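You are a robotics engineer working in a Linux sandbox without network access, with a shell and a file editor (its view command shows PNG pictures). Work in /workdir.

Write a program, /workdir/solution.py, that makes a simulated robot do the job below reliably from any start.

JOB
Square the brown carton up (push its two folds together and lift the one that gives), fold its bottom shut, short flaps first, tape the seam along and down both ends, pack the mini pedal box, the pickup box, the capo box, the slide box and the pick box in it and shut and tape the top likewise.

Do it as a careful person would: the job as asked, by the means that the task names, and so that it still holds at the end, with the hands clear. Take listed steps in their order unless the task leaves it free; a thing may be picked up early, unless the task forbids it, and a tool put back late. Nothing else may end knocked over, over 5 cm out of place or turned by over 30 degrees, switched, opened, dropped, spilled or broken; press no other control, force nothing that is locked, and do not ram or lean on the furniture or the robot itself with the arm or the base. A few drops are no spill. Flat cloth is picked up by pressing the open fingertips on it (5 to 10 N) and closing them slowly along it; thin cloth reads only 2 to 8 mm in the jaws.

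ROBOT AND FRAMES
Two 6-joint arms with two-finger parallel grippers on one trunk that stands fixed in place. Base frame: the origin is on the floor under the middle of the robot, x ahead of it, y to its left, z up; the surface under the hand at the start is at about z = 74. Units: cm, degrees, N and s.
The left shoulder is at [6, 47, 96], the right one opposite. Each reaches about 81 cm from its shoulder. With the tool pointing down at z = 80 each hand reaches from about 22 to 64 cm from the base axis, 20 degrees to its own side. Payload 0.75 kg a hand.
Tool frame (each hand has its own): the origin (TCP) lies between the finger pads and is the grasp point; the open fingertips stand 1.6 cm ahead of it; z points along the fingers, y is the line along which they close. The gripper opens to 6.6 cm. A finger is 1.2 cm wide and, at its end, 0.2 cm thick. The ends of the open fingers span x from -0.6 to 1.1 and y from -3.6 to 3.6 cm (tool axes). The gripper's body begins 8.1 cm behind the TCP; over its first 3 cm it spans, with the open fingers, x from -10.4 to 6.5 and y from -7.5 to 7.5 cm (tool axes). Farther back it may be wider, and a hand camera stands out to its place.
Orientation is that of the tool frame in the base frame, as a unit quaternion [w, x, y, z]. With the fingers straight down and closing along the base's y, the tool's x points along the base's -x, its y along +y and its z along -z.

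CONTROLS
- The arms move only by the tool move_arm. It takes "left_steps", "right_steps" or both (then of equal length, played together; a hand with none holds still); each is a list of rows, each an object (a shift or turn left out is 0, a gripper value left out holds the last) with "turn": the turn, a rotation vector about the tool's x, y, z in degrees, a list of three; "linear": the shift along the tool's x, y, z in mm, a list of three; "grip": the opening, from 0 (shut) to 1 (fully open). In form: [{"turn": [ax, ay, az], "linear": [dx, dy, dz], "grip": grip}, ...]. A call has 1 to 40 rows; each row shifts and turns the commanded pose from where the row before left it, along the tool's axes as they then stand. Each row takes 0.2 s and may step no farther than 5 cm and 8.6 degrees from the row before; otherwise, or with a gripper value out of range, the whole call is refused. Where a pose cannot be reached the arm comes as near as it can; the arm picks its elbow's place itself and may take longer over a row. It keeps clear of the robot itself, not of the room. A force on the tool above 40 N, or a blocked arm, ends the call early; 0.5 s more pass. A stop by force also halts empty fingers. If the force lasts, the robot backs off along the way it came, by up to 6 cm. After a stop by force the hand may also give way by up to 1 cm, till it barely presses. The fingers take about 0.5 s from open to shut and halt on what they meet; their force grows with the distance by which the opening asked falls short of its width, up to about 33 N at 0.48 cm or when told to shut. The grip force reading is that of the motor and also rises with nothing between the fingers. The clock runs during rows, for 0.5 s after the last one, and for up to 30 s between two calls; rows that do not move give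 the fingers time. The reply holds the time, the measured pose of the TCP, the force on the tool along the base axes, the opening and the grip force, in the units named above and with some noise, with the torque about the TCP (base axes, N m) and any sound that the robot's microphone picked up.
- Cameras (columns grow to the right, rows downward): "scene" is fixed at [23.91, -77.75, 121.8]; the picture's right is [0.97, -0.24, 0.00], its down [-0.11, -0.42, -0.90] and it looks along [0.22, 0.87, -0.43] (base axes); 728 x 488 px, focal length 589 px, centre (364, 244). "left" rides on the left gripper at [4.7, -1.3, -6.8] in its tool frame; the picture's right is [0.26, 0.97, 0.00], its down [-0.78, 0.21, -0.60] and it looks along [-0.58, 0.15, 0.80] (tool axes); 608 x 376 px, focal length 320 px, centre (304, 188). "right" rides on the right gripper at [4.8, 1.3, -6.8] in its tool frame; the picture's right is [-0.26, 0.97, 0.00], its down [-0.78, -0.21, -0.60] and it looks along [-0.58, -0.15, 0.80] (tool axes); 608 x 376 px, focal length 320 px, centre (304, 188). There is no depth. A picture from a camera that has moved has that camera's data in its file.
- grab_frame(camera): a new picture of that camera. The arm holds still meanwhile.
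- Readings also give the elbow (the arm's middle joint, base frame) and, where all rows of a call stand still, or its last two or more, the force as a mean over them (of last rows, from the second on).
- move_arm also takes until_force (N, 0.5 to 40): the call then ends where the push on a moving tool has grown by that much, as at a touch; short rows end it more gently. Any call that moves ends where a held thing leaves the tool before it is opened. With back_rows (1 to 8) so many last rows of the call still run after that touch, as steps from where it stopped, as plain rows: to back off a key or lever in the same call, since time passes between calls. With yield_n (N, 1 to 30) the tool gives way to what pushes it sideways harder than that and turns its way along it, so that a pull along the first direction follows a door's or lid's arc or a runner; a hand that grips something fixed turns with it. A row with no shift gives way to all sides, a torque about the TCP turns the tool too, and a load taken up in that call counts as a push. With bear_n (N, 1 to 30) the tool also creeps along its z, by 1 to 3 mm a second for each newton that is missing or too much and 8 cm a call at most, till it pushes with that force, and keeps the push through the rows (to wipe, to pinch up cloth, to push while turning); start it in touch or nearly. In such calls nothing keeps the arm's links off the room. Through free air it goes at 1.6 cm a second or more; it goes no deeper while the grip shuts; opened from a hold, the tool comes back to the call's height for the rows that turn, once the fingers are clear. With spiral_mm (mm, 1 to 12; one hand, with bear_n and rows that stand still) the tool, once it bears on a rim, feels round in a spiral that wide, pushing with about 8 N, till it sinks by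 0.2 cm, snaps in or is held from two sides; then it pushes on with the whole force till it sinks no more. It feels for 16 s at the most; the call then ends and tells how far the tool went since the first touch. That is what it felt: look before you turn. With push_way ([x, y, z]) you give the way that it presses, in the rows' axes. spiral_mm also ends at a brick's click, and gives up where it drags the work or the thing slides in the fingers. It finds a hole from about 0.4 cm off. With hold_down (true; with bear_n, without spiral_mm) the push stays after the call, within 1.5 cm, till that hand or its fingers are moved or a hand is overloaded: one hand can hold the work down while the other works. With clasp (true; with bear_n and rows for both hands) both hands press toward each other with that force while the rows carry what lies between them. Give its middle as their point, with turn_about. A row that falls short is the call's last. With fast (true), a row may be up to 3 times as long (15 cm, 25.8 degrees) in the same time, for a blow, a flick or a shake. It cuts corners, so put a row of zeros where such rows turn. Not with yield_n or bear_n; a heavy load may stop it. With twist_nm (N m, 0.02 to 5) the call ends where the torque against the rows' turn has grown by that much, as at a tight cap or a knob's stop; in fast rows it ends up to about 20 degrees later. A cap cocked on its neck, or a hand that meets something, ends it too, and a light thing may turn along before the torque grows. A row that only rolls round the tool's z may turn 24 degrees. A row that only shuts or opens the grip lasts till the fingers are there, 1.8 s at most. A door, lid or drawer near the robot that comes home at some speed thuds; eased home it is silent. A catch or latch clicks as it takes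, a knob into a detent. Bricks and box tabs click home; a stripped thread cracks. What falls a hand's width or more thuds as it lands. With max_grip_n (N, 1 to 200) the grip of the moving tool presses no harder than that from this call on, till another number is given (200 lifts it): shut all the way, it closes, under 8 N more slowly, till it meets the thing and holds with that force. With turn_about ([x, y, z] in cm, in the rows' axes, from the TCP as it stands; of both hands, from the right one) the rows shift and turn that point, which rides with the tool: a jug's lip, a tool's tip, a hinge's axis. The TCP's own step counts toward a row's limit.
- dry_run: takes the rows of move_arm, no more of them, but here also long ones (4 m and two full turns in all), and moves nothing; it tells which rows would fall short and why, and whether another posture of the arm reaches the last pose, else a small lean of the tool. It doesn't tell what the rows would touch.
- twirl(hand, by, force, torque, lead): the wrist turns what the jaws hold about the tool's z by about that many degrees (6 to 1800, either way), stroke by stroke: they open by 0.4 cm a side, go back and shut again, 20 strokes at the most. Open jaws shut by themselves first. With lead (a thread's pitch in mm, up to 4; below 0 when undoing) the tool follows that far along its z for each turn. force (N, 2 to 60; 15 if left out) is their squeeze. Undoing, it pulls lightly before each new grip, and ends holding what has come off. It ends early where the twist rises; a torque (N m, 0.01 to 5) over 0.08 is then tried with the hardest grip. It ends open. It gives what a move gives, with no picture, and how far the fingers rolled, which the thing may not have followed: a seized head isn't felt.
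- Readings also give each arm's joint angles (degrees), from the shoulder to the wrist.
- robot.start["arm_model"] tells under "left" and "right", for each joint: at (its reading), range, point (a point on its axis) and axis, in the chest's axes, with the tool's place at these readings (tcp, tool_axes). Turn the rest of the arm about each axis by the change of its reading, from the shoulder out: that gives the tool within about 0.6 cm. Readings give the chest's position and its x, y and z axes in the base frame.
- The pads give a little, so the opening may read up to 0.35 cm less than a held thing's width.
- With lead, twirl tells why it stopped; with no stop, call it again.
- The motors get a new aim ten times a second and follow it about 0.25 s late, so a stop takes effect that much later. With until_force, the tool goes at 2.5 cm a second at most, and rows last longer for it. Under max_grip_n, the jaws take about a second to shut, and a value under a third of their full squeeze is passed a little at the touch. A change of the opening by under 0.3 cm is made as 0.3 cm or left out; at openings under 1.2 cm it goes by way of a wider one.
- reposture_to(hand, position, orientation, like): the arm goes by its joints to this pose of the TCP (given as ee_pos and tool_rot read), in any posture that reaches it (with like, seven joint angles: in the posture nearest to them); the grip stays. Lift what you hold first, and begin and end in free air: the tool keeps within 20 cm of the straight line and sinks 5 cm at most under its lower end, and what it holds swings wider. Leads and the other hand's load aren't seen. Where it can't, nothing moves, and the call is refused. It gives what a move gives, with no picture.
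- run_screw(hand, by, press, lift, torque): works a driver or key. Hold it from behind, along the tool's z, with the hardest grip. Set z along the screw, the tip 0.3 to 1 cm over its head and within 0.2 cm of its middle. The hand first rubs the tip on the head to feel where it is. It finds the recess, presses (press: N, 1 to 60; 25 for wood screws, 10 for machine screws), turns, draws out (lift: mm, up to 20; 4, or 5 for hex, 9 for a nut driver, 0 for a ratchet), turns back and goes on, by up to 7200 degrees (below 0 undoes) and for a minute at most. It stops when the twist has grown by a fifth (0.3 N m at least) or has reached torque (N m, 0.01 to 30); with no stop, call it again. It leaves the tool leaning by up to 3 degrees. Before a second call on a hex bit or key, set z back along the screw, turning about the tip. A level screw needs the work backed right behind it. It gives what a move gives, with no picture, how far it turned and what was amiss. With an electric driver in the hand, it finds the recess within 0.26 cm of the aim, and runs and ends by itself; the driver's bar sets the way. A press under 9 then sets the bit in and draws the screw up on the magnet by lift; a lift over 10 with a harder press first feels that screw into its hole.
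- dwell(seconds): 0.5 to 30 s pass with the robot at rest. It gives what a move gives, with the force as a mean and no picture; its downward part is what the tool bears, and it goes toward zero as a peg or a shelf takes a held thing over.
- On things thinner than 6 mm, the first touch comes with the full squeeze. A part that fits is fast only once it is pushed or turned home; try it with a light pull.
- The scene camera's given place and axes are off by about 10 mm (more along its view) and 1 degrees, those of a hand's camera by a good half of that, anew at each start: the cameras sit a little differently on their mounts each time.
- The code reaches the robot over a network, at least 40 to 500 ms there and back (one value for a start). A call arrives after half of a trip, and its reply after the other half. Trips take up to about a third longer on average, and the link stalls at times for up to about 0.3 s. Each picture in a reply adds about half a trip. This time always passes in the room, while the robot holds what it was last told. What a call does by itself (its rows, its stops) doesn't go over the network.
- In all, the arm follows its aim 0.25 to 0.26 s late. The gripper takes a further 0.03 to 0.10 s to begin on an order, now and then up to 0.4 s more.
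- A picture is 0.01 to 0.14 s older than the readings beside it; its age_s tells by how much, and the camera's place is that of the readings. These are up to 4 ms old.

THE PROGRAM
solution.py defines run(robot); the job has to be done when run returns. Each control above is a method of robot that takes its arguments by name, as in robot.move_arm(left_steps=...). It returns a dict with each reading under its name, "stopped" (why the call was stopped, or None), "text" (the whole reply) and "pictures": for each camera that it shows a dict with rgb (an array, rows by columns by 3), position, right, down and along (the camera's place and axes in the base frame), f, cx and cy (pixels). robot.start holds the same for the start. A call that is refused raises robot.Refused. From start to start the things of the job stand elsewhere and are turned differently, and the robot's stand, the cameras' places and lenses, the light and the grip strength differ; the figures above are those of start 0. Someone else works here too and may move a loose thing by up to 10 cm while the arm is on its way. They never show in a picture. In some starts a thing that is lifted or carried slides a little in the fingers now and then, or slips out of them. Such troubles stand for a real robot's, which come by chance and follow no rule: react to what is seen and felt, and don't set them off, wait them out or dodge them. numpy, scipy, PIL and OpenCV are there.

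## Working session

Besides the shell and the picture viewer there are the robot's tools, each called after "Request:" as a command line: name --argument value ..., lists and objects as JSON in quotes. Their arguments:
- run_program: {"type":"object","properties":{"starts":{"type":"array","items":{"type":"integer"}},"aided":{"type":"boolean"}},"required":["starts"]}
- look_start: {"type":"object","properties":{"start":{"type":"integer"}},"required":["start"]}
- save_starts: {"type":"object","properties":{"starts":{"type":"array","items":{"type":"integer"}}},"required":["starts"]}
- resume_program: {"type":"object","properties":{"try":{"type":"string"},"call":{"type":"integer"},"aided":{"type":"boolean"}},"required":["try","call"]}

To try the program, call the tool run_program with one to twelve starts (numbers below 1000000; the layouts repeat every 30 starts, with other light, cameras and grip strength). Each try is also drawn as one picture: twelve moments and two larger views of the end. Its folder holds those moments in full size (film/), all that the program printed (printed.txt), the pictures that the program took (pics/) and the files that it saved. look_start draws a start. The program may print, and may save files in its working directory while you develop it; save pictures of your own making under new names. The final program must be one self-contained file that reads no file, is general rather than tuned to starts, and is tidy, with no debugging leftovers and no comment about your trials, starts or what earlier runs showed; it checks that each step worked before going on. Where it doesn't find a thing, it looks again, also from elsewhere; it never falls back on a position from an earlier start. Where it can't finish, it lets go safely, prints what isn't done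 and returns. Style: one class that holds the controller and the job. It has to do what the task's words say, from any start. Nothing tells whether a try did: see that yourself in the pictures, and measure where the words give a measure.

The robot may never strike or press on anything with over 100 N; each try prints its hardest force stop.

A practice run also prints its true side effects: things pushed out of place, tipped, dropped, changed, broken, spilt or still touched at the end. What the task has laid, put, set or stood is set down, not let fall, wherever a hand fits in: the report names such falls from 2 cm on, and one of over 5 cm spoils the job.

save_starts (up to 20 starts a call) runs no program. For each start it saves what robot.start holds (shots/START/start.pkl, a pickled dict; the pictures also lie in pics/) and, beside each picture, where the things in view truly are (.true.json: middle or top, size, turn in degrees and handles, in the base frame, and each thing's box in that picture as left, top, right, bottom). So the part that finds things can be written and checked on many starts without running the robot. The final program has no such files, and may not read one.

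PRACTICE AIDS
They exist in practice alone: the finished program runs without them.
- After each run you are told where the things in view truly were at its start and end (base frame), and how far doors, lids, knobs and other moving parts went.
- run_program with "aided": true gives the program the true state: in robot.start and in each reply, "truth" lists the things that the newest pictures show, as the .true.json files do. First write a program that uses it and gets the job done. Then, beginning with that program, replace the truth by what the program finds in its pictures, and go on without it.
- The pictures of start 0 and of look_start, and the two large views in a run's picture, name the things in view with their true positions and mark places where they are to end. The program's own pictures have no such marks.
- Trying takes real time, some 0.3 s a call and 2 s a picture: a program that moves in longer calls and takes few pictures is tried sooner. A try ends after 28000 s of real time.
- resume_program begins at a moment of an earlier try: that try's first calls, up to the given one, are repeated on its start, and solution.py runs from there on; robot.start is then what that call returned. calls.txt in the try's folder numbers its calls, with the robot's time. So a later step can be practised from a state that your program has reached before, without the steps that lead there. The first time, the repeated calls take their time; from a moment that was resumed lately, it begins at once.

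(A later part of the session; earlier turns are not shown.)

```bash
cd /workdir; cat src/a_geom.py src/b_things.py
```

```text
"""Squares a flat carton, tapes its bottom, packs five boxes in it and tapes it shut.

Units are cm, degrees, N and s. A frame is a 4 x 4 matrix, given in the base frame unless
said otherwise. Most functions take stacks of frames, so that many candidate motions can
be judged at once. A solid is a list of blocks, each a frame with its three half sizes.
"""
import itertools
import re
from functools import partial
from types import SimpleNamespace

import cv2
import numpy as np
from scipy.optimize import minimize
from scipy.spatial.transform import Rotation

HANDS = ('left', 'right')
OTHER = {'left': 'right', 'right': 'left'}
TABLE = 74.0


class Trouble(Exception):
    """A step could not be planned, or did not work."""


# ---------------------------------------------------------------- geometry

def vec(*values):
    return np.array(values, float)


def norm(v):
    return np.linalg.norm(v, axis=-1)


def unit(v):
    return v / norm(v)[..., None]


def sin(degrees):
    return np.sin(np.radians(degrees))


def cos(degrees):
    return np.cos(np.radians(degrees))


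def atan(y, x):
    return np.degrees(np.arctan2(y, x))


def wrap(degrees, period=360):
    return (degrees + period / 2) % period - period / 2


def grid(*ranges):
    """All combinations of the values, as columns that broadcast against a row of waypoints."""
    return [values.reshape(-1, 1).astype(float) for values in np.meshgrid(*ranges, indexing='ij')]


def shift(x=0.0, y=0.0, z=0.0):
    offset = np.stack(np.broadcast_arrays(x, y, z), -1)
    frame = np.zeros(offset.shape[:-1] + (4, 4)) + np.eye(4)
    frame[..., :3, 3] = offset
    return frame


def turn(axis, degrees):
    i, j = {'x': (1, 2), 'y': (2, 0), 'z': (0, 1)}[axis]
    frame = np.zeros(np.shape(degrees) + (4, 4)) + np.eye(4)
    frame[..., i, i] = frame[..., j, j] = cos(degrees)
    frame[..., j, i] = sin(degrees)
    frame[..., i, j] = -frame[..., j, i]
    return frame


def stand(x, y, z, yaw):
    return shift(x, y, z) @ turn('z', yaw)


def lean(toward, degrees):
    """A tool that points down and leans its tips along the bearing `toward`.

    Its jaws close across that bearing, and its camera is on the low side.
    """
    return turn('z', toward) @ turn('y', 180 - np.asarray(degrees))


def origin(frame):
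    return frame[..., :3, 3]


def yaw_of(frame):
    return atan(frame[..., 1, 0], frame[..., 0, 0])


def invert(frame):
    back = np.zeros_like(frame)
    back[..., :3, :3] = np.swapaxes(frame[..., :3, :3], -1, -2)
    back[..., :3, 3:] = -back[..., :3, :3] @ frame[..., :3, 3:]
    back[..., 3, 3] = 1
    return back


def apply(frame, points):
    return points @ np.swapaxes(frame[..., :3, :3], -1, -2) + frame[..., None, :3, 3]


def step_frame(step):
    """The frame of a shift and a rotation vector, six numbers in all."""
    frame = shift(*step[:3])
    frame[:3, :3] = Rotation.from_rotvec(step[3:], degrees=True).as_matrix()
    return frame


def step_between(a, b):
    """The shift and the rotation vector from a to b, in the axes of a."""
    change = invert(a) @ b
    return np.r_[origin(change), Rotation.from_matrix(change[:3, :3]).as_rotvec(degrees=True)]


def part_way(path, share):
    """The frame at a share of the way along a path."""
    leg = min(int(share * (len(path) - 1)), len(path) - 2)
    return path[leg] @ step_frame(step_between(path[leg], path[leg + 1]) * (share * (len(path) - 1) - leg))


def glide(start, goal, share):
    """A level frame at a share of the way from one to another."""
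    x, y, z = (start[k, 3] + (goal[k, 3] - start[k, 3]) * share for k in range(3))
    return stand(x, y, z, yaw_of(start) + wrap(yaw_of(goal) - yaw_of(start)) * share)


def ramp(*values, count=5):
    """Evenly spaced values from each of the given ones to the next."""
    return np.interp(np.arange((len(values) - 1) * count + 1) / count, np.arange(len(values)), values)


def join(*paths):
    """Paths, or stacks of candidate paths, one after the other."""
    paths = [path if path.ndim > 2 else path[None] for path in paths]
    stack = np.broadcast_shapes(*[path.shape[:-3] for path in paths])
    return np.concatenate([np.broadcast_to(path, stack + path.shape[-3:]) for path in paths], -3)


def block(frame, *size):
    return frame, vec(*size) / 2


def moved(frame, solid):
    return [(frame @ part, half) for part, half in solid]


def distance(points, solid):
    """How far the points are from a solid; below zero inside it."""
    nearest = np.full(points.shape[:-1], 99.0)
    for frame, half in solid:
        out = np.abs(apply(invert(frame), points)) - half
        x, y, z = out[..., 0], out[..., 1], out[..., 2]
        gap = np.sqrt(np.maximum(x, 0) ** 2 + np.maximum(y, 0) ** 2 + np.maximum(z, 0) ** 2)
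        nearest = np.minimum(nearest, gap + np.minimum(np.maximum(np.maximum(x, y), z), 0))
    return nearest


def outline(solid, spacing=2.5):
    """Points along the edges of a solid."""
    points = []
    for frame, half in solid:
        shares = np.array(list(itertools.product(*[np.linspace(-1, 1, int(2 * h / spacing) + 2) for h in half])))
        points.append(apply(frame, shares[(np.abs(shares) == 1).sum(1) >= 2] * half))
    return np.vstack(points)


# ---------------------------------------------------------------- the arms

SHOULDER = {'left': vec(6, 47, 96), 'right': vec(6, -47, 96)}
JOINT_SIGN = {'left': vec(-1, 1, 1, -1, 1, -1), 'right': np.ones(6)}
UPPER_ARM, FOREARM, HAND = vec(5.95, 0, 30), 30.0, 19.97
# The wrist is kept bent one way, so that no move runs through its singular posture.
JOINT_LOW = vec(-174, -103, 3, -174, 6, -174.5)
JOINT_HIGH = vec(174, 69, 177, 174, 122, 174.5)
# In N m for each degree.
STIFFNESS = vec(2.65, 2.65, 3.5, 1.25, 1.4, 1.0)
OPEN = 6.6
# The tool's frame, seen from the middle of the fingertips.
TIPS = shift(-0.25, 0, -1.6)
TIP_CORNERS = np.array([(x, y, 0) for x in (-0.6, 0.6) for y in (-0.2, 0.2)])
PLATFORM = [block(shift(-1.5, 0, 64.8), 40, 200, 40)]

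# Balls (x, y, z, radius) that fill a finger, from its face outward, and the rest of the left hand.
FINGER_BALLS = np.array(
    [(x, y, z, r) for xs, y, z, r in [((-0.2, 0.7), 0.15, 1.35, 0.25), ((-0.4, 0.75), 0.38, 0.5, 0.4),
                                      ((-0.65, 0.85), 0.67, -0.6, 0.65), ((-0.95, 0.95), 1.0, -2, 0.95),
                                      ((-1.7, 0, 1.3), 1.35, -4.2, 1.3), ((-1, 1), 1.4, -6.4, 1.35)] for x in xs])
PALM_BALLS = np.array(
    [(x, y, -9.2, 1.25) for x in (-1.8, 1.4) for y in np.linspace(-6.4, 6.4, 8)]
    + [(x, y, z, r) for x, z, r in [(-1.2, -11.7, 2.2), (-5.3, -12.4, 1.2), (-8, -12.2, 1.6), (-10.2, -11.3, 1.6)]
       for y in (-1, 1)]
    + [(4.9, -1.9, -8.6, 1.4), (4.9, -0.7, -8.6, 1.4)] + [(0, 0, z, 3.8) for z in (-15.5, -18, -20)])


def arm_frames(hand, q):
    """The frames of the elbow and of the tool at these joint angles."""
    q = np.moveaxis(q, -1, 0)
    elbow = stand(*SHOULDER[hand], q[0]) @ turn('y', q[1]) @ shift(*UPPER_ARM) @ turn('y', q[2])
    return elbow, elbow @ stand(0, 0, FOREARM, q[3]) @ turn('y', q[4]) @ stand(0, 0, HAND, q[5])


def forward(hand, q):
    return arm_frames(hand, q)[1]


def wrist_of(tool):
    return origin(tool) - tool[..., :3, 2] * HAND


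def inverse(hand, tool):
    """The joint angles for a frame of the tool; those of a stretched arm where it is out of reach."""
    x, y, z = np.moveaxis(wrist_of(tool) - SHOULDER[hand], -1, 0)
    out, upper, crank = np.hypot(x, y), norm(UPPER_ARM), atan(UPPER_ARM[0], UPPER_ARM[2])
    bend = np.degrees(np.arccos(np.clip((out ** 2 + z ** 2 - upper ** 2 - FOREARM ** 2) / (2 * upper * FOREARM), -1, 1)))
    base, lift = atan(y, x), atan(out, z) - atan(FOREARM * sin(bend), upper + FOREARM * cos(bend)) - crank
    m = turn('y', -lift - bend - crank) @ turn('z', -base) @ tool
    return np.stack([base, lift, bend + crank, atan(m[..., 1, 2], m[..., 0, 2]),
                     atan(np.hypot(m[..., 0, 2], m[..., 1, 2]), m[..., 2, 2]), atan(m[..., 2, 1], -m[..., 2, 0])], -1)


def lag(q, drive):
    """How far the soft joints stay behind their aims: through friction against the way they are driven, and by sagging."""
    forearm = sin(q[1] + q[2])
    load = sin(q[1] + 11) + 0.67 * forearm
    return drive * vec(0.14, 0.53 + 0.43 * abs(load), 0.43, 0.15, 0.25, 0.15) - vec(0, 1.13 * load, 0.42 * forearm, 0, 0, 0)


def pressing(hand, tools, points, forces):
    """The frames to aim at so that the soft arm, held at `tools`, pushes with `forces` at the frames `points`."""
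    q = inverse(hand, tools)
    nudged = forward(hand, q[..., None, :] + np.eye(6)) @ (invert(tools) @ points)[..., None, :, :]
    torques = ((origin(nudged) - origin(points)[..., None, :]) * forces[..., None, :]).sum(-1) * np.degrees(0.01)
    return forward(hand, q + torques / STIFFNESS)


def slack(hand, paths):
    """How far paths stay from the limits of the arm, in cm; five degrees count as one."""
    q = inverse(hand, paths)
    limits = np.minimum(q - JOINT_LOW, JOINT_HIGH - q).min(-1) / 5
    reach = 60.4 - norm(wrist_of(paths) - SHOULDER[hand])
    jumps = np.abs(np.diff(q, axis=-2)).max((-1, -2), initial=0) > 150
    # The housing on the back of the hand can meet the forearm.
    toward_arm = -0.76 * sin(q[..., 4]) * cos(q[..., 5]) - 0.65 * cos(q[..., 4])
    housing = 13.4 * np.sqrt(1 - np.clip(toward_arm, 0, 1) ** 2) - 6
    return np.minimum(np.minimum(limits, reach), housing).min(-1) - 20 * jumps


def hand_balls(hand, opening):
    """The balls of a hand in the tool's frame. Those of the fingertips come first."""
    finger = FINGER_BALLS + vec(0, opening / 2, 0, 0)
    fingers = np.stack([finger, finger * vec(1, -1, 1, 1)], 1).reshape(-1, 4)
    return np.vstack([fingers, PALM_BALLS * vec(1, 1 if hand == 'left' else -1, 1, 1)])


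def arm_balls(hand, q, balls):
    """The centres and radii of the balls of a hand, and of more balls along its arm."""
    elbow, tool = arm_frames(hand, q)
    elbow, shares = origin(elbow)[..., None, :], np.linspace(0, 1, 7)[:-1, None]
    links = [elbow + (end - elbow) * shares for end in (wrist_of(tool)[..., None, :], SHOULDER[hand])]
    return np.concatenate([apply(tool, balls[:, :3])] + links, -2), np.r_[balls[:, 3], [3.8] * 6, [4.5] * 6]


def read_tool(hand, reading):
    w, x, y, z = reading[hand + '_tool_rot']
    frame = shift(*reading[hand + '_ee_pos'])
    frame[:3, :3] = Rotation.from_quat([x, y, z, w]).as_matrix()
    return frame


def read_joints(hand, reading):
    return vec(*reading[hand + '_joint angles'])[[0, 1, 3, 4, 5, 6]] * JOINT_SIGN[hand]


def read_camera(picture):
    u, _, vt = np.linalg.svd(np.column_stack([picture['right'], picture['down'], picture['along']]))
    frame = shift(*picture['position'])
    frame[:3, :3] = u @ vt
    return frame


# Where each arm waits, clear of the work.
REST = {hand: inverse(hand, shift(34, 38 * side, 108) @ lean(0, 0)) for hand, side in zip(HANDS, (1, -1))}


# ---------------------------------------------------------------- the things

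# Each box's size, its colour, and its spot in the carton: along, across and above the floor.
BOXES = {
    'pickup box': SimpleNamespace(size=vec(9.2, 4.6, 3.2), colour=(175, 22, 0.3), spot=(6.4, 0, 0)),
    'slide box': SimpleNamespace(size=vec(7, 3.2, 3.2), colour=(3, 10, 0.52), spot=(-6, -3.4, 0)),
    'pick box': SimpleNamespace(size=vec(5.8, 3.6, 2), colour=(50, 9, 0.58), spot=(-6, 4, 0)),
    'mini pedal box': SimpleNamespace(size=vec(10.2, 5.2, 4.4), colour=(24, 10, 0.66), spot=(0, 0, 0)),
    'capo box': SimpleNamespace(size=vec(8, 3.8, 2.4), colour=(277, 25, 0.24), spot=(0, 0, 4.4))}
TRAY_FLOOR = TABLE + 0.4
TRAY = [block(shift(0, 0, 0.2), 32, 19, 0.4)] + [
    part for side in (1, -1) for part in (block(shift(15.7 * side, 0, 0.6), 0.6, 19, 1.2),
                                          block(shift(0, 9.2 * side, 0.6), 32, 0.6, 1.2))]
# The leaflet, from the middle of its foot: the sheet that leans back, and the space under it.
LEAFLET = [block(turn('y', -53) @ shift(16.5, 0, -4), 34, 43, 8), block(shift(14, 0, 5), 12, 43, 10)]

# The tape gun lies on its side: x runs from the handle to the roller, and the roll is on the side of y.
GUN_MIDDLE = TABLE + 2.9
GUN_HANDLE = [block(shift(-9, -1.6, 0), 12.8, 2.2, 3.2)]
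GUN_HEAD = [block(stand(3.4, 0.9, 0, yaw), 10.6, 4.4, 5.8) for yaw in (0, 45, 90, 135)] + [
    block(shift(11.5, -3.8, 0), 7.2, 4.8, 5.8)]
ROLLER, ROLLER_RADIUS = shift(14, -5.05, 0), 1.2
# Lifted by its handle, the gun turns in the fingers till the handle meets the hand.
GUN_DROOP = 56

# The carton's frame lies in the middle of its tube, with x along the long walls and z toward the
# upper flaps. The walls count counterclockwise from the long one on the side of -y.
CARD, FLAP = 0.36, 8.1
HALF_LENGTH, HALF_WIDTH = 11.0, 8.0
HINGE_HEIGHT = (5.05, 4.7, 5.05, 4.7)
ON_FLAPS, ON_BOTTOM = TABLE + 5.05 + FLAP, TABLE + 5.05 + CARD / 2
# The roller's way over the carton, in outline: along the seam, above it, and the gun's pitch.
SEAM = vec(17, 10, 5, -4, -12, -12, -15, -18), vec(-5, 0, 1, 1, 1, -5.5, -4.5, 5), vec(102, 102, 92, 65, 35, 30, 65, 65)


def gun_grip(slant, skew=0):
    """The tool's frame on the gun's handle."""
    return shift(-5, -1.6, 0.3) @ lean(skew, slant) @ turn('z', 180)


def seam_tools(carton_frame, gun_in_hand, along, above, pitch):
    """The tool's frames that bring the roller to places along the seam, reckoned from the shut flaps' face."""
    roller = carton_frame @ shift(along, 0, HINGE_HEIGHT[0] + CARD / 2 + above) @ turn('y', pitch) @ turn('x', 90)
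    return roller @ invert(ROLLER) @ invert(gun_in_hand)


def new_carton(frame, shear=90.0, upper=(0, 0, 0, 0), lower=(0, 0, 0, 0)):
    """A carton whose walls meet at the angle `shear`, with its flaps folded in by the given angles."""
    return SimpleNamespace(frame=frame, shear=shear, upper=list(upper), lower=list(lower))


def changed(thing, **changes):
    return SimpleNamespace(**{**vars(thing), **changes})


def lying_carton(ground, shear):
    """The carton on its front wall, whose middle is the origin of `ground`."""
    return new_carton(ground @ turn('x', 90) @ shift(HALF_WIDTH * cos(shear), CARD + HALF_WIDTH * sin(shear)), shear)


def ground_of(carton):
    return carton.frame @ invert(lying_carton(np.eye(4), carton.shear).frame)


def wall_frame(carton, k):
    """The middle of a wall, with y pointing inward."""
    across = shift(HALF_LENGTH) @ turn('z', carton.shear) if k % 2 else shift(
        -HALF_WIDTH * cos(carton.shear), -HALF_WIDTH * sin(carton.shear))
    return carton.frame @ turn('z', 180 * (k // 2)) @ across @ shift(0, -CARD / 2)


def flap_frame(carton, k, angle, lower=False):
    """The hinge of a flap, with z along the flap and y to its inner side."""
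    return wall_frame(carton, k) @ turn('y', 180 * lower) @ shift(0, 0, HINGE_HEIGHT[k]) @ turn('x', -np.asarray(angle))


def carton_solid(carton, without=()):
    """The walls and the flaps, but for the upper flaps that are named."""
    solid = []
    for k in range(4):
        width = 2 * (HALF_WIDTH if k % 2 else HALF_LENGTH)
        solid.append(block(wall_frame(carton, k), width, CARD, 2 * HINGE_HEIGHT[k]))
        for lower, angle in ((False, carton.upper[k]), (True, carton.lower[k])):
            if lower or k not in without:
                solid.append(block(flap_frame(carton, k, angle, lower) @ shift(0, 0, FLAP / 2), width - 0.6, CARD, FLAP))
    return solid
```

```bash
cd /workdir; cat src/d_control.py src/e_look.py
```

```text
# The balls of a hand that may touch the work, and the clearance beyond which more is of no use.
TIP_BALLS, AMPLE = 16, 2.0
SHORTLIST = 16


def Move(pose, choices, course, opening, cost=0.0):
    """What a hand is to do: pose(*choices, *course) gives a path of tool frames for each choice."""
    return SimpleNamespace(pose=pose, choices=choices, course=course, opening=opening, cost=cost)


def worth(room):
    """What so much clearance or slack is worth to the planner."""
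    return np.minimum(room, AMPLE) + 10 * np.clip(room - 0.5, -0.5, 0)


class CartonPacker:
    """The controller of the two arms, and the job."""

    def __init__(self, robot):
        self.robot = robot
        self.reading = robot.start
        self.errors = {hand: np.zeros(12) for hand in HANDS}
        self.mount = {hand: invert(read_tool(hand, robot.start)) @ read_camera(robot.start['pictures'][hand])
                      for hand in HANDS}
        self.command = {hand: read_tool(hand, robot.start) for hand in HANDS}
        self.aim = {hand: self.joints(hand) for hand in HANDS}
        self.drive = {hand: np.zeros(6) for hand in HANDS}
        self.opening = {hand: OPEN for hand in HANDS}
        self.load = {hand: None for hand in HANDS}
        self.carton = self.gun = self.tray = self.leaflet = self.table = None
        self.boxes = {}

    # ------------------------------------------------------------ the controller

    def joints(self, hand):
        """The true joint angles, from the last reading."""
        coarse, fine = read_joints(hand, self.reading), inverse(hand, read_tool(hand, self.reading))
        return (fine if np.abs(fine - coarse).max() < 0.3 else coarse) + self.errors[hand][:6]

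    def tool(self, hand):
        return forward(hand, self.joints(hand))

    def aimed(self, hand):
        return forward(hand, self.aim[hand])

    def width(self, hand):
        return self.reading[hand + '_grip_width']

    def command_for(self, hand, q, drive):
        """The frame to command so that the soft joints come to rest at q."""
        return forward(hand, q - self.errors[hand][:6] + lag(q, drive))

    def rows(self, hand, track):
        """Rows of move_arm along a track of joint angles, each with the state that it leads to."""
        command, q, drive = self.command[hand], self.aim[hand], self.drive[hand]
        for goal in track:
            drive, q = np.clip(drive + (goal - q) / 0.15, -1, 1), goal
            step = step_between(command, self.command_for(hand, q, drive))
            step[:3] *= min(1, 4.95 / (norm(step[:3]) + 1e-9))
            step[3:] *= min(1, 8.5 / (norm(step[3:]) + 1e-9))
            command = command @ step_frame(step)
            yield {'linear': (step[:3] * 10).tolist(), 'turn': step[3:].tolist()}, (command, q, drive)

    def play(self, tracks, openings=None, rest=0, free=False, **feel):
        """Runs joint tracks of equal length, and then `rest` rows that stand still.

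        After a move through free air the commanded frames are reckoned anew from the readings.
        """
        openings = dict(openings or {})
        count = max([len(track) for track in tracks.values()], default=0)
        tracks = {hand: list(tracks.get(hand, [self.aim[hand]] * count)) for hand in {*tracks, *openings}}
        for hand, track in tracks.items():
            track += [track[-1] if track else self.aim[hand]] * rest
        self.opening.update(openings)
        done, count = 0, count + rest
        while done < count:
            steps = {hand: list(self.rows(hand, track[done:done + 40])) for hand, track in tracks.items()}
            for hand, opening in openings.items():
                steps[hand][0][0]['grip'] = min(1.0, opening / OPEN)
            openings = {}
            self.reading = self.robot.move_arm(**{hand + '_steps': [row for row, _ in steps[hand]] for hand in steps}, **feel)
            stop, played = self.reading['stopped'], min(40, count - done)
            row = re.search(r'row (\d+)', stop or '')
            played = max(1, min(played, int(row.group(1)))) if row else played
            for hand in steps:
                self.command[hand], self.aim[hand], self.drive[hand] = steps[hand][played - 1][1]
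            done += played
            if stop:
                self.command = {hand: read_tool(hand, self.reading) for hand in HANDS}
                if 'left the tool' in stop and all(self.load[hand] is None or self.width(hand) > 0.15 for hand in HANDS):
                    count += 1
                    for track in tracks.values():
                        track.append(track[-1])
                    continue
            elif 'out of reach' in self.reading['text']:
                stop = 'a hand fell short of its aim'
                self.command.update({hand: read_tool(hand, self.reading) for hand in tracks})
            if stop:
                for hand in HANDS:
                    self.aim[hand], self.drive[hand] = self.joints(hand), np.zeros(6)
                raise Trouble(stop)
        if free:
            for hand in tracks:
                self.command[hand] = self.command_for(hand, self.joints(hand), self.drive[hand])

    def follow(self, paths, step=1.2, swing=6.0, **options):
        """Takes the tools together through their waypoints, at most `step` cm and `swing` degrees a row."""
        paths = {hand: join(self.aimed(hand), path) for hand, path in paths.items()}
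        stations, shares = np.linspace(0, 1, max(len(path) for path in paths.values())), []
        for start, end in zip(stations, stations[1:]):
            legs = [step_between(part_way(path, start), part_way(path, end)) for path in paths.values()]
            count = int(max(max(norm(leg[:3]) / step, norm(leg[3:]) / swing) for leg in legs) + 0.999) or 1
            shares += list(np.linspace(start, end, count + 1)[1:])
        frames = {hand: [part_way(path, share) for share in shares] for hand, path in paths.items()}
        for hand in paths:
            if slack(hand, np.array(frames[hand])) < -0.15:
                raise Trouble(f'the {hand} arm cannot follow its path')
        self.play({hand: inverse(hand, np.array(frames[hand])) for hand in paths}, **options)

    def grip(self, **openings):
        self.play({}, openings, rest=3)

    def wait(self, seconds):
        self.reading = self.robot.dwell(seconds=seconds)

    def picture(self, hand):
        """A new picture of a hand's camera, with the frames of the tool and the camera."""
        picture = self.robot.grab_frame(camera=hand)['pictures'][hand]
        coarse, fine = read_joints(hand, self.reading), inverse(hand, read_camera(picture) @ invert(self.mount[hand]))
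        shot = SimpleNamespace(hand=hand, rgb=picture['rgb'], focal=picture['f'], mount=self.mount[hand],
                               centre=vec(picture['cx'], picture['cy']) - 0.5, opening=self.width(hand),
                               joints=fine if np.abs(fine - coarse).max() < 1 else coarse)
        self.place_shot(shot)
        return shot

    def place_shot(self, shot):
        shot.tool = forward(shot.hand, shot.joints + self.errors[shot.hand][:6])
        shot.camera = camera_frame(shot, self.errors[shot.hand])

    # ------------------------------------------------------------ the planner

    def solids(self):
        """What stands about, by name."""
        solids = {'table': [block(shift(60, 0, TABLE - 10), 200, 300, 20)], 'platform': PLATFORM}
        for name, frame, solid in (('gun', self.gun, GUN_HEAD), ('handle', self.gun, GUN_HANDLE),
                                   ('tray', self.tray, TRAY), ('leaflet', self.leaflet, LEAFLET)):
            if frame is not None:
                solids[name] = moved(frame, solid)
        if self.carton is not None:
            solids['carton'] = carton_solid(self.carton)
        solids.update({name: [block(frame, *BOXES[name].size)] for name, frame in self.boxes.items()})
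        return solids

    def around(self, *skip):
        return [part for name, solid in self.solids().items() if name not in skip for part in solid]

    def balls(self, hand, opening=None):
        """The balls of a hand, with those of what it holds."""
        balls, load = hand_balls(hand, self.opening[hand] if opening is None else opening), self.load[hand]
        return balls if load is None else np.vstack([balls, np.c_[load, np.full(len(load), 0.3)]])

    @staticmethod
    def clearance(hand, q, balls, solids):
        """How far an arm keeps from the solids, and from those that only its fingertips may touch."""
        centres, radii = arm_balls(hand, q, balls)
        low, high = centres.reshape(-1, 3).min(0), centres.reshape(-1, 3).max(0)
        nearest = np.full(q.shape[:-1], 9.0)
        for solid, first in zip(solids, (0, TIP_BALLS)):
            near = [(frame, half) for frame, half in solid
                    if norm(origin(frame) - np.clip(origin(frame), low, high)).min() < norm(half) + 8]
            nearest = np.minimum(nearest, (distance(centres[..., first:, :], near) - radii[first:]).min(-1))
        return nearest

    @staticmethod
    def apart(q, balls):
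        """How far the two arms keep from each other, less the room that the robot insists on."""
        (a, radii_a), (b, radii_b) = (arm_balls(hand, q[hand], balls[hand]) for hand in HANDS)
        squares = (a * a).sum(-1)[..., None] + (b * b).sum(-1)[..., None, :] - 2 * a @ np.swapaxes(b, -1, -2)
        return (np.sqrt(np.maximum(squares, 0)) - radii_a[:, None] - radii_b).min((-1, -2)) - 2

    def judge(self, hand, paths, opening, cost, mind_other, touch=(), skip=(), **instead):
        """The best candidate paths: for each its score, the least clearance or slack that it leaves, and its index.

        The fingertips may touch the solids named in `touch`, those in `skip` do not count, and
        further arguments replace solids by name. Hopeless candidates are not looked at closely.
        """
        solids = {name: solid for name, solid in {**self.solids(), **instead}.items() if name not in skip}
        groups = [[part for name in solids if (name in touch) == touched for part in solids[name]]
                  for touched in (False, True)]
        balls, other = self.balls(hand, opening), OTHER[hand]
        cost, rooms = np.ravel(cost) + np.zeros(len(paths)), slack(hand, paths)
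        best = []
        for batch in np.array_split(np.argsort(cost - worth(rooms)), len(paths) * paths.shape[1] // 400 + 1):
            if not len(batch) or len(best) == SHORTLIST and worth(rooms[batch[0]]) - cost[batch[0]] < max(best[-1][0], -25):
                break
            q = inverse(hand, paths[batch])
            room = self.clearance(hand, q, balls, groups)
            if mind_other:
                room = np.minimum(room, self.apart({hand: q, other: self.aim[other]}, {hand: balls, other: self.balls(other)}))
            room = np.minimum(room.min(-1), rooms[batch])
            best = sorted(best + list(zip(worth(room) - cost[batch], room, batch)), reverse=True)[:SHORTLIST]
        return best

    def weigh(self, moves, mind_other=True, **options):
        """The best choice for the move of one hand, or for those of both together, and the room that it leaves."""
        paths = {hand: move.pose(*move.choices, *move.course) for hand, move in moves.items()}
        ranked = [self.judge(hand, paths[hand], move.opening, move.cost, mind_other and len(moves) == 1, **options)
                  for hand, move in moves.items()]
        balls = {hand: self.balls(hand, move.opening) for hand, move in moves.items()}
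        best = SimpleNamespace(score=-np.inf)
        for entries in itertools.product(*ranked):
            scores, rooms, indices = zip(*entries)
            if sum(scores) > best.score:
                q = {hand: inverse(hand, paths[hand][i]) for hand, i in zip(moves, indices)}
                gap = self.apart(q, balls).min() if len(moves) == 2 else AMPLE
                score = sum(scores) + worth(gap + 1) - AMPLE + min(worth(gap), 0)
                if score > best.score:
                    best = SimpleNamespace(score=score, room=min(*rooms, gap), poses={
                        hand: partial(move.pose, *[column[i] for column in move.choices])
                        for (hand, move), i in zip(moves.items(), indices)})
        return best

    def plan(self, purpose, *variants, **options):
        """For each hand, the function from points of its course to frames, in the best of the variants."""
        best = max((self.weigh(moves, **options) for moves in variants), key=lambda found: found.score)
        if best.room < 0.1:
            raise Trouble(f'there is no room to {purpose}')
        return best.poses

    @staticmethod
    def joint_track(hand, stations, step=3.6, swing=7.5):
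        """Joint angles from station to station, so close that each makes a row."""
        track = []
        for start, goal in zip(stations, stations[1:]):
            tools = forward(hand, start + (goal - start) * np.linspace(0, 1, 9)[:, None])
            change = invert(tools[:-1]) @ tools[1:]
            turned = np.degrees(np.arccos(np.clip(np.trace(change, axis1=1, axis2=2) / 2 - 1, -1, 1)))
            count = int(max(8 * norm(origin(change)).max() / step, 8 * turned.max() / swing,
                            np.abs(goal - start).max() / 9)) + 1
            track += list(start + (goal - start) * np.arange(1, count + 1)[:, None] / count)
        return np.array(track)

    def route(self, hand, goal, balls, other_q):
        """A clear track to a goal, by way of raised poses where need be, or None."""
        start, solids, other, legs = self.aim[hand], [self.around()], OTHER[hand], {}

        def room(q):
            return np.minimum(self.clearance(hand, q, balls, solids),
                              self.apart({hand: q, other: other_q}, {hand: balls, other: self.balls(other)}))

        def stations(q):
            up, back, inward = grid((0, 7, 15, 26), (0, 8), (0, 12))
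            home = unit((SHOULDER[hand] + vec(20, 0, 0) - origin(forward(hand, q))) * vec(1, 1, 0))
            tools = shift(inward * home[0], inward * home[1], up) @ forward(hand, q) @ shift(0, 0, -back)
            return [q] + list(inverse(hand, tools[1:][slack(hand, tools[1:]) > 0])[:, 0])

        def clear(a, b):
            key = (*a, *b)
            if key not in legs:
                track = self.joint_track(hand, [a, b], 2.0, 5.0)
                places = origin(forward(hand, track))
                need = np.minimum.reduce([np.full(len(track), 2.5)] + [
                    level + norm(places - place) / 6 for level, place in ends])
                legs[key] = (room(track) >= need).all()
            return legs[key]

        ends = [(room(q) - 0.4, origin(forward(hand, q))) for q in (start, goal)]
        ways = [[start, a, b, goal] for a in stations(start) for b in stations(goal)]
        ways += [[start, a, REST[hand], b, goal] for _, a, b, _ in ways]
        for way in sorted(ways, key=lambda way: norm(np.diff(way, axis=0) * vec(2, 2, 1.5, 1, 1, 0.7)).sum()):
            way = [start] + [b for a, b in zip(way, way[1:]) if b is not a]
            if all(clear(a, b) for a, b in zip(way, way[1:])):
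                return self.joint_track(hand, way)
        return None

    def travel(self, goals, openings=None, rest=0):
        """Takes the hands through free air to frames or to joint angles, together where they can."""
        goals = {hand: goal if goal.ndim == 1 else inverse(hand, goal) for hand, goal in goals.items()}
        balls = {hand: self.balls(hand, max(self.opening[hand], (openings or {}).get(hand, 0))) for hand in HANDS}
        for order in itertools.permutations(goals):
            where, tracks = dict(self.aim), {}
            for hand in order:
                tracks[hand] = self.route(hand, goals[hand], balls[hand], where[OTHER[hand]])
                if tracks[hand] is None:
                    break
                where[hand] = goals[hand]
            else:
                count = max(len(track) for track in tracks.values())
                even = {hand: track[np.minimum(np.arange(count), len(track) - 1)] for hand, track in tracks.items()}
                gaps = self.apart({**self.aim, **even}, balls)
                if len(tracks) == 1 or gaps.min() > min(3, gaps[-1] - 0.2):
                    return self.play(even, openings, rest, free=True)
                for hand in order:
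                    self.play({hand: tracks[hand]}, openings if hand == order[0] else None, rest, free=True)
                return None
        raise Trouble('there is no clear way for the ' + ' and '.join(goals) + ' hand')


    # ------------------------------------------------------------ looking

    def calibrate(self):
        """Surveys the table, and finds the errors of the arms' readings from what the pictures have in common."""
        shots = []
        for pair in SURVEY:
            self.travel({hand: vec(*q) for hand, q in zip(HANDS, pair)}, rest=1)
            shots += [self.picture(hand) for hand in HANDS]
        found = [features(shot) for shot in shots]
        for rough, blur in ((True, 20), (False, 2)):
            errors, points, counts = adjust_bundle(shots, self.errors, *feature_tracks(shots, found, rough), blur)
            for hand in HANDS:
                self.aim[hand] = self.aim[hand] + (errors[hand] - self.errors[hand])[:6]
            self.errors = errors
            for shot in shots:
                self.place_shot(shot)
        self.see_table(shots, points)

    def look_at(self, place, hands=HANDS, span=40, slants=(25, 40)):
        """Pictures of a place, from poses near to where the hands are."""
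        moves = {}
        for hand in hands:
            def pose(bearing, slant, roll, reach, mount=self.mount[hand]):
                camera = shift(*place) @ lean(bearing, slant) @ turn('z', roll) @ turn('x', -7) @ shift(0, 0, -reach)
                return camera @ invert(mount)

            choices = grid(range(0, 360, 20), slants, range(0, 360, 30), (span, 1.2 * span))
            way = norm(inverse(hand, pose(*choices)) - self.aim[hand])
            moves[hand] = Move(pose, choices, (), OPEN, way / 200 + choices[3] / span)
        poses = self.plan('look', moves)
        self.travel({hand: poses[hand]()[0] for hand in hands},
                    {hand: OPEN for hand in hands if self.load[hand] is None}, rest=1)
        return [self.picture(hand) for hand in hands]

    def look_at_carton(self):
        self.see_carton(self.look_at(origin(self.carton.frame)))

    def look_at_gun(self):
        self.see_gun(self.look_at(origin(self.gun), ('right',), span=32, slants=(10, 25)))

    def look_at_held_gun(self):
        """Shows the gun to the left camera, to find how it sits in the fingers."""
        def show(x, y, bearing, pitch):
            return stand(x, y, 112, bearing) @ turn('y', pitch) @ turn('x', 90) @ invert(self.gun_in_hand)

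        choices = grid((34, 42), (-22, -32), (-60, -40, -20), (70, 90))
        show = self.plan('show the tape gun', {'right': Move(show, choices, (), 2.2)})['right']
        self.travel({'right': show()[0]}, rest=1)
        middle = origin(self.tool('right') @ self.gun_in_hand @ shift(5))
        self.see_held_gun(self.look_at(middle, ('left',), span=34, slants=(55, 70)))
```

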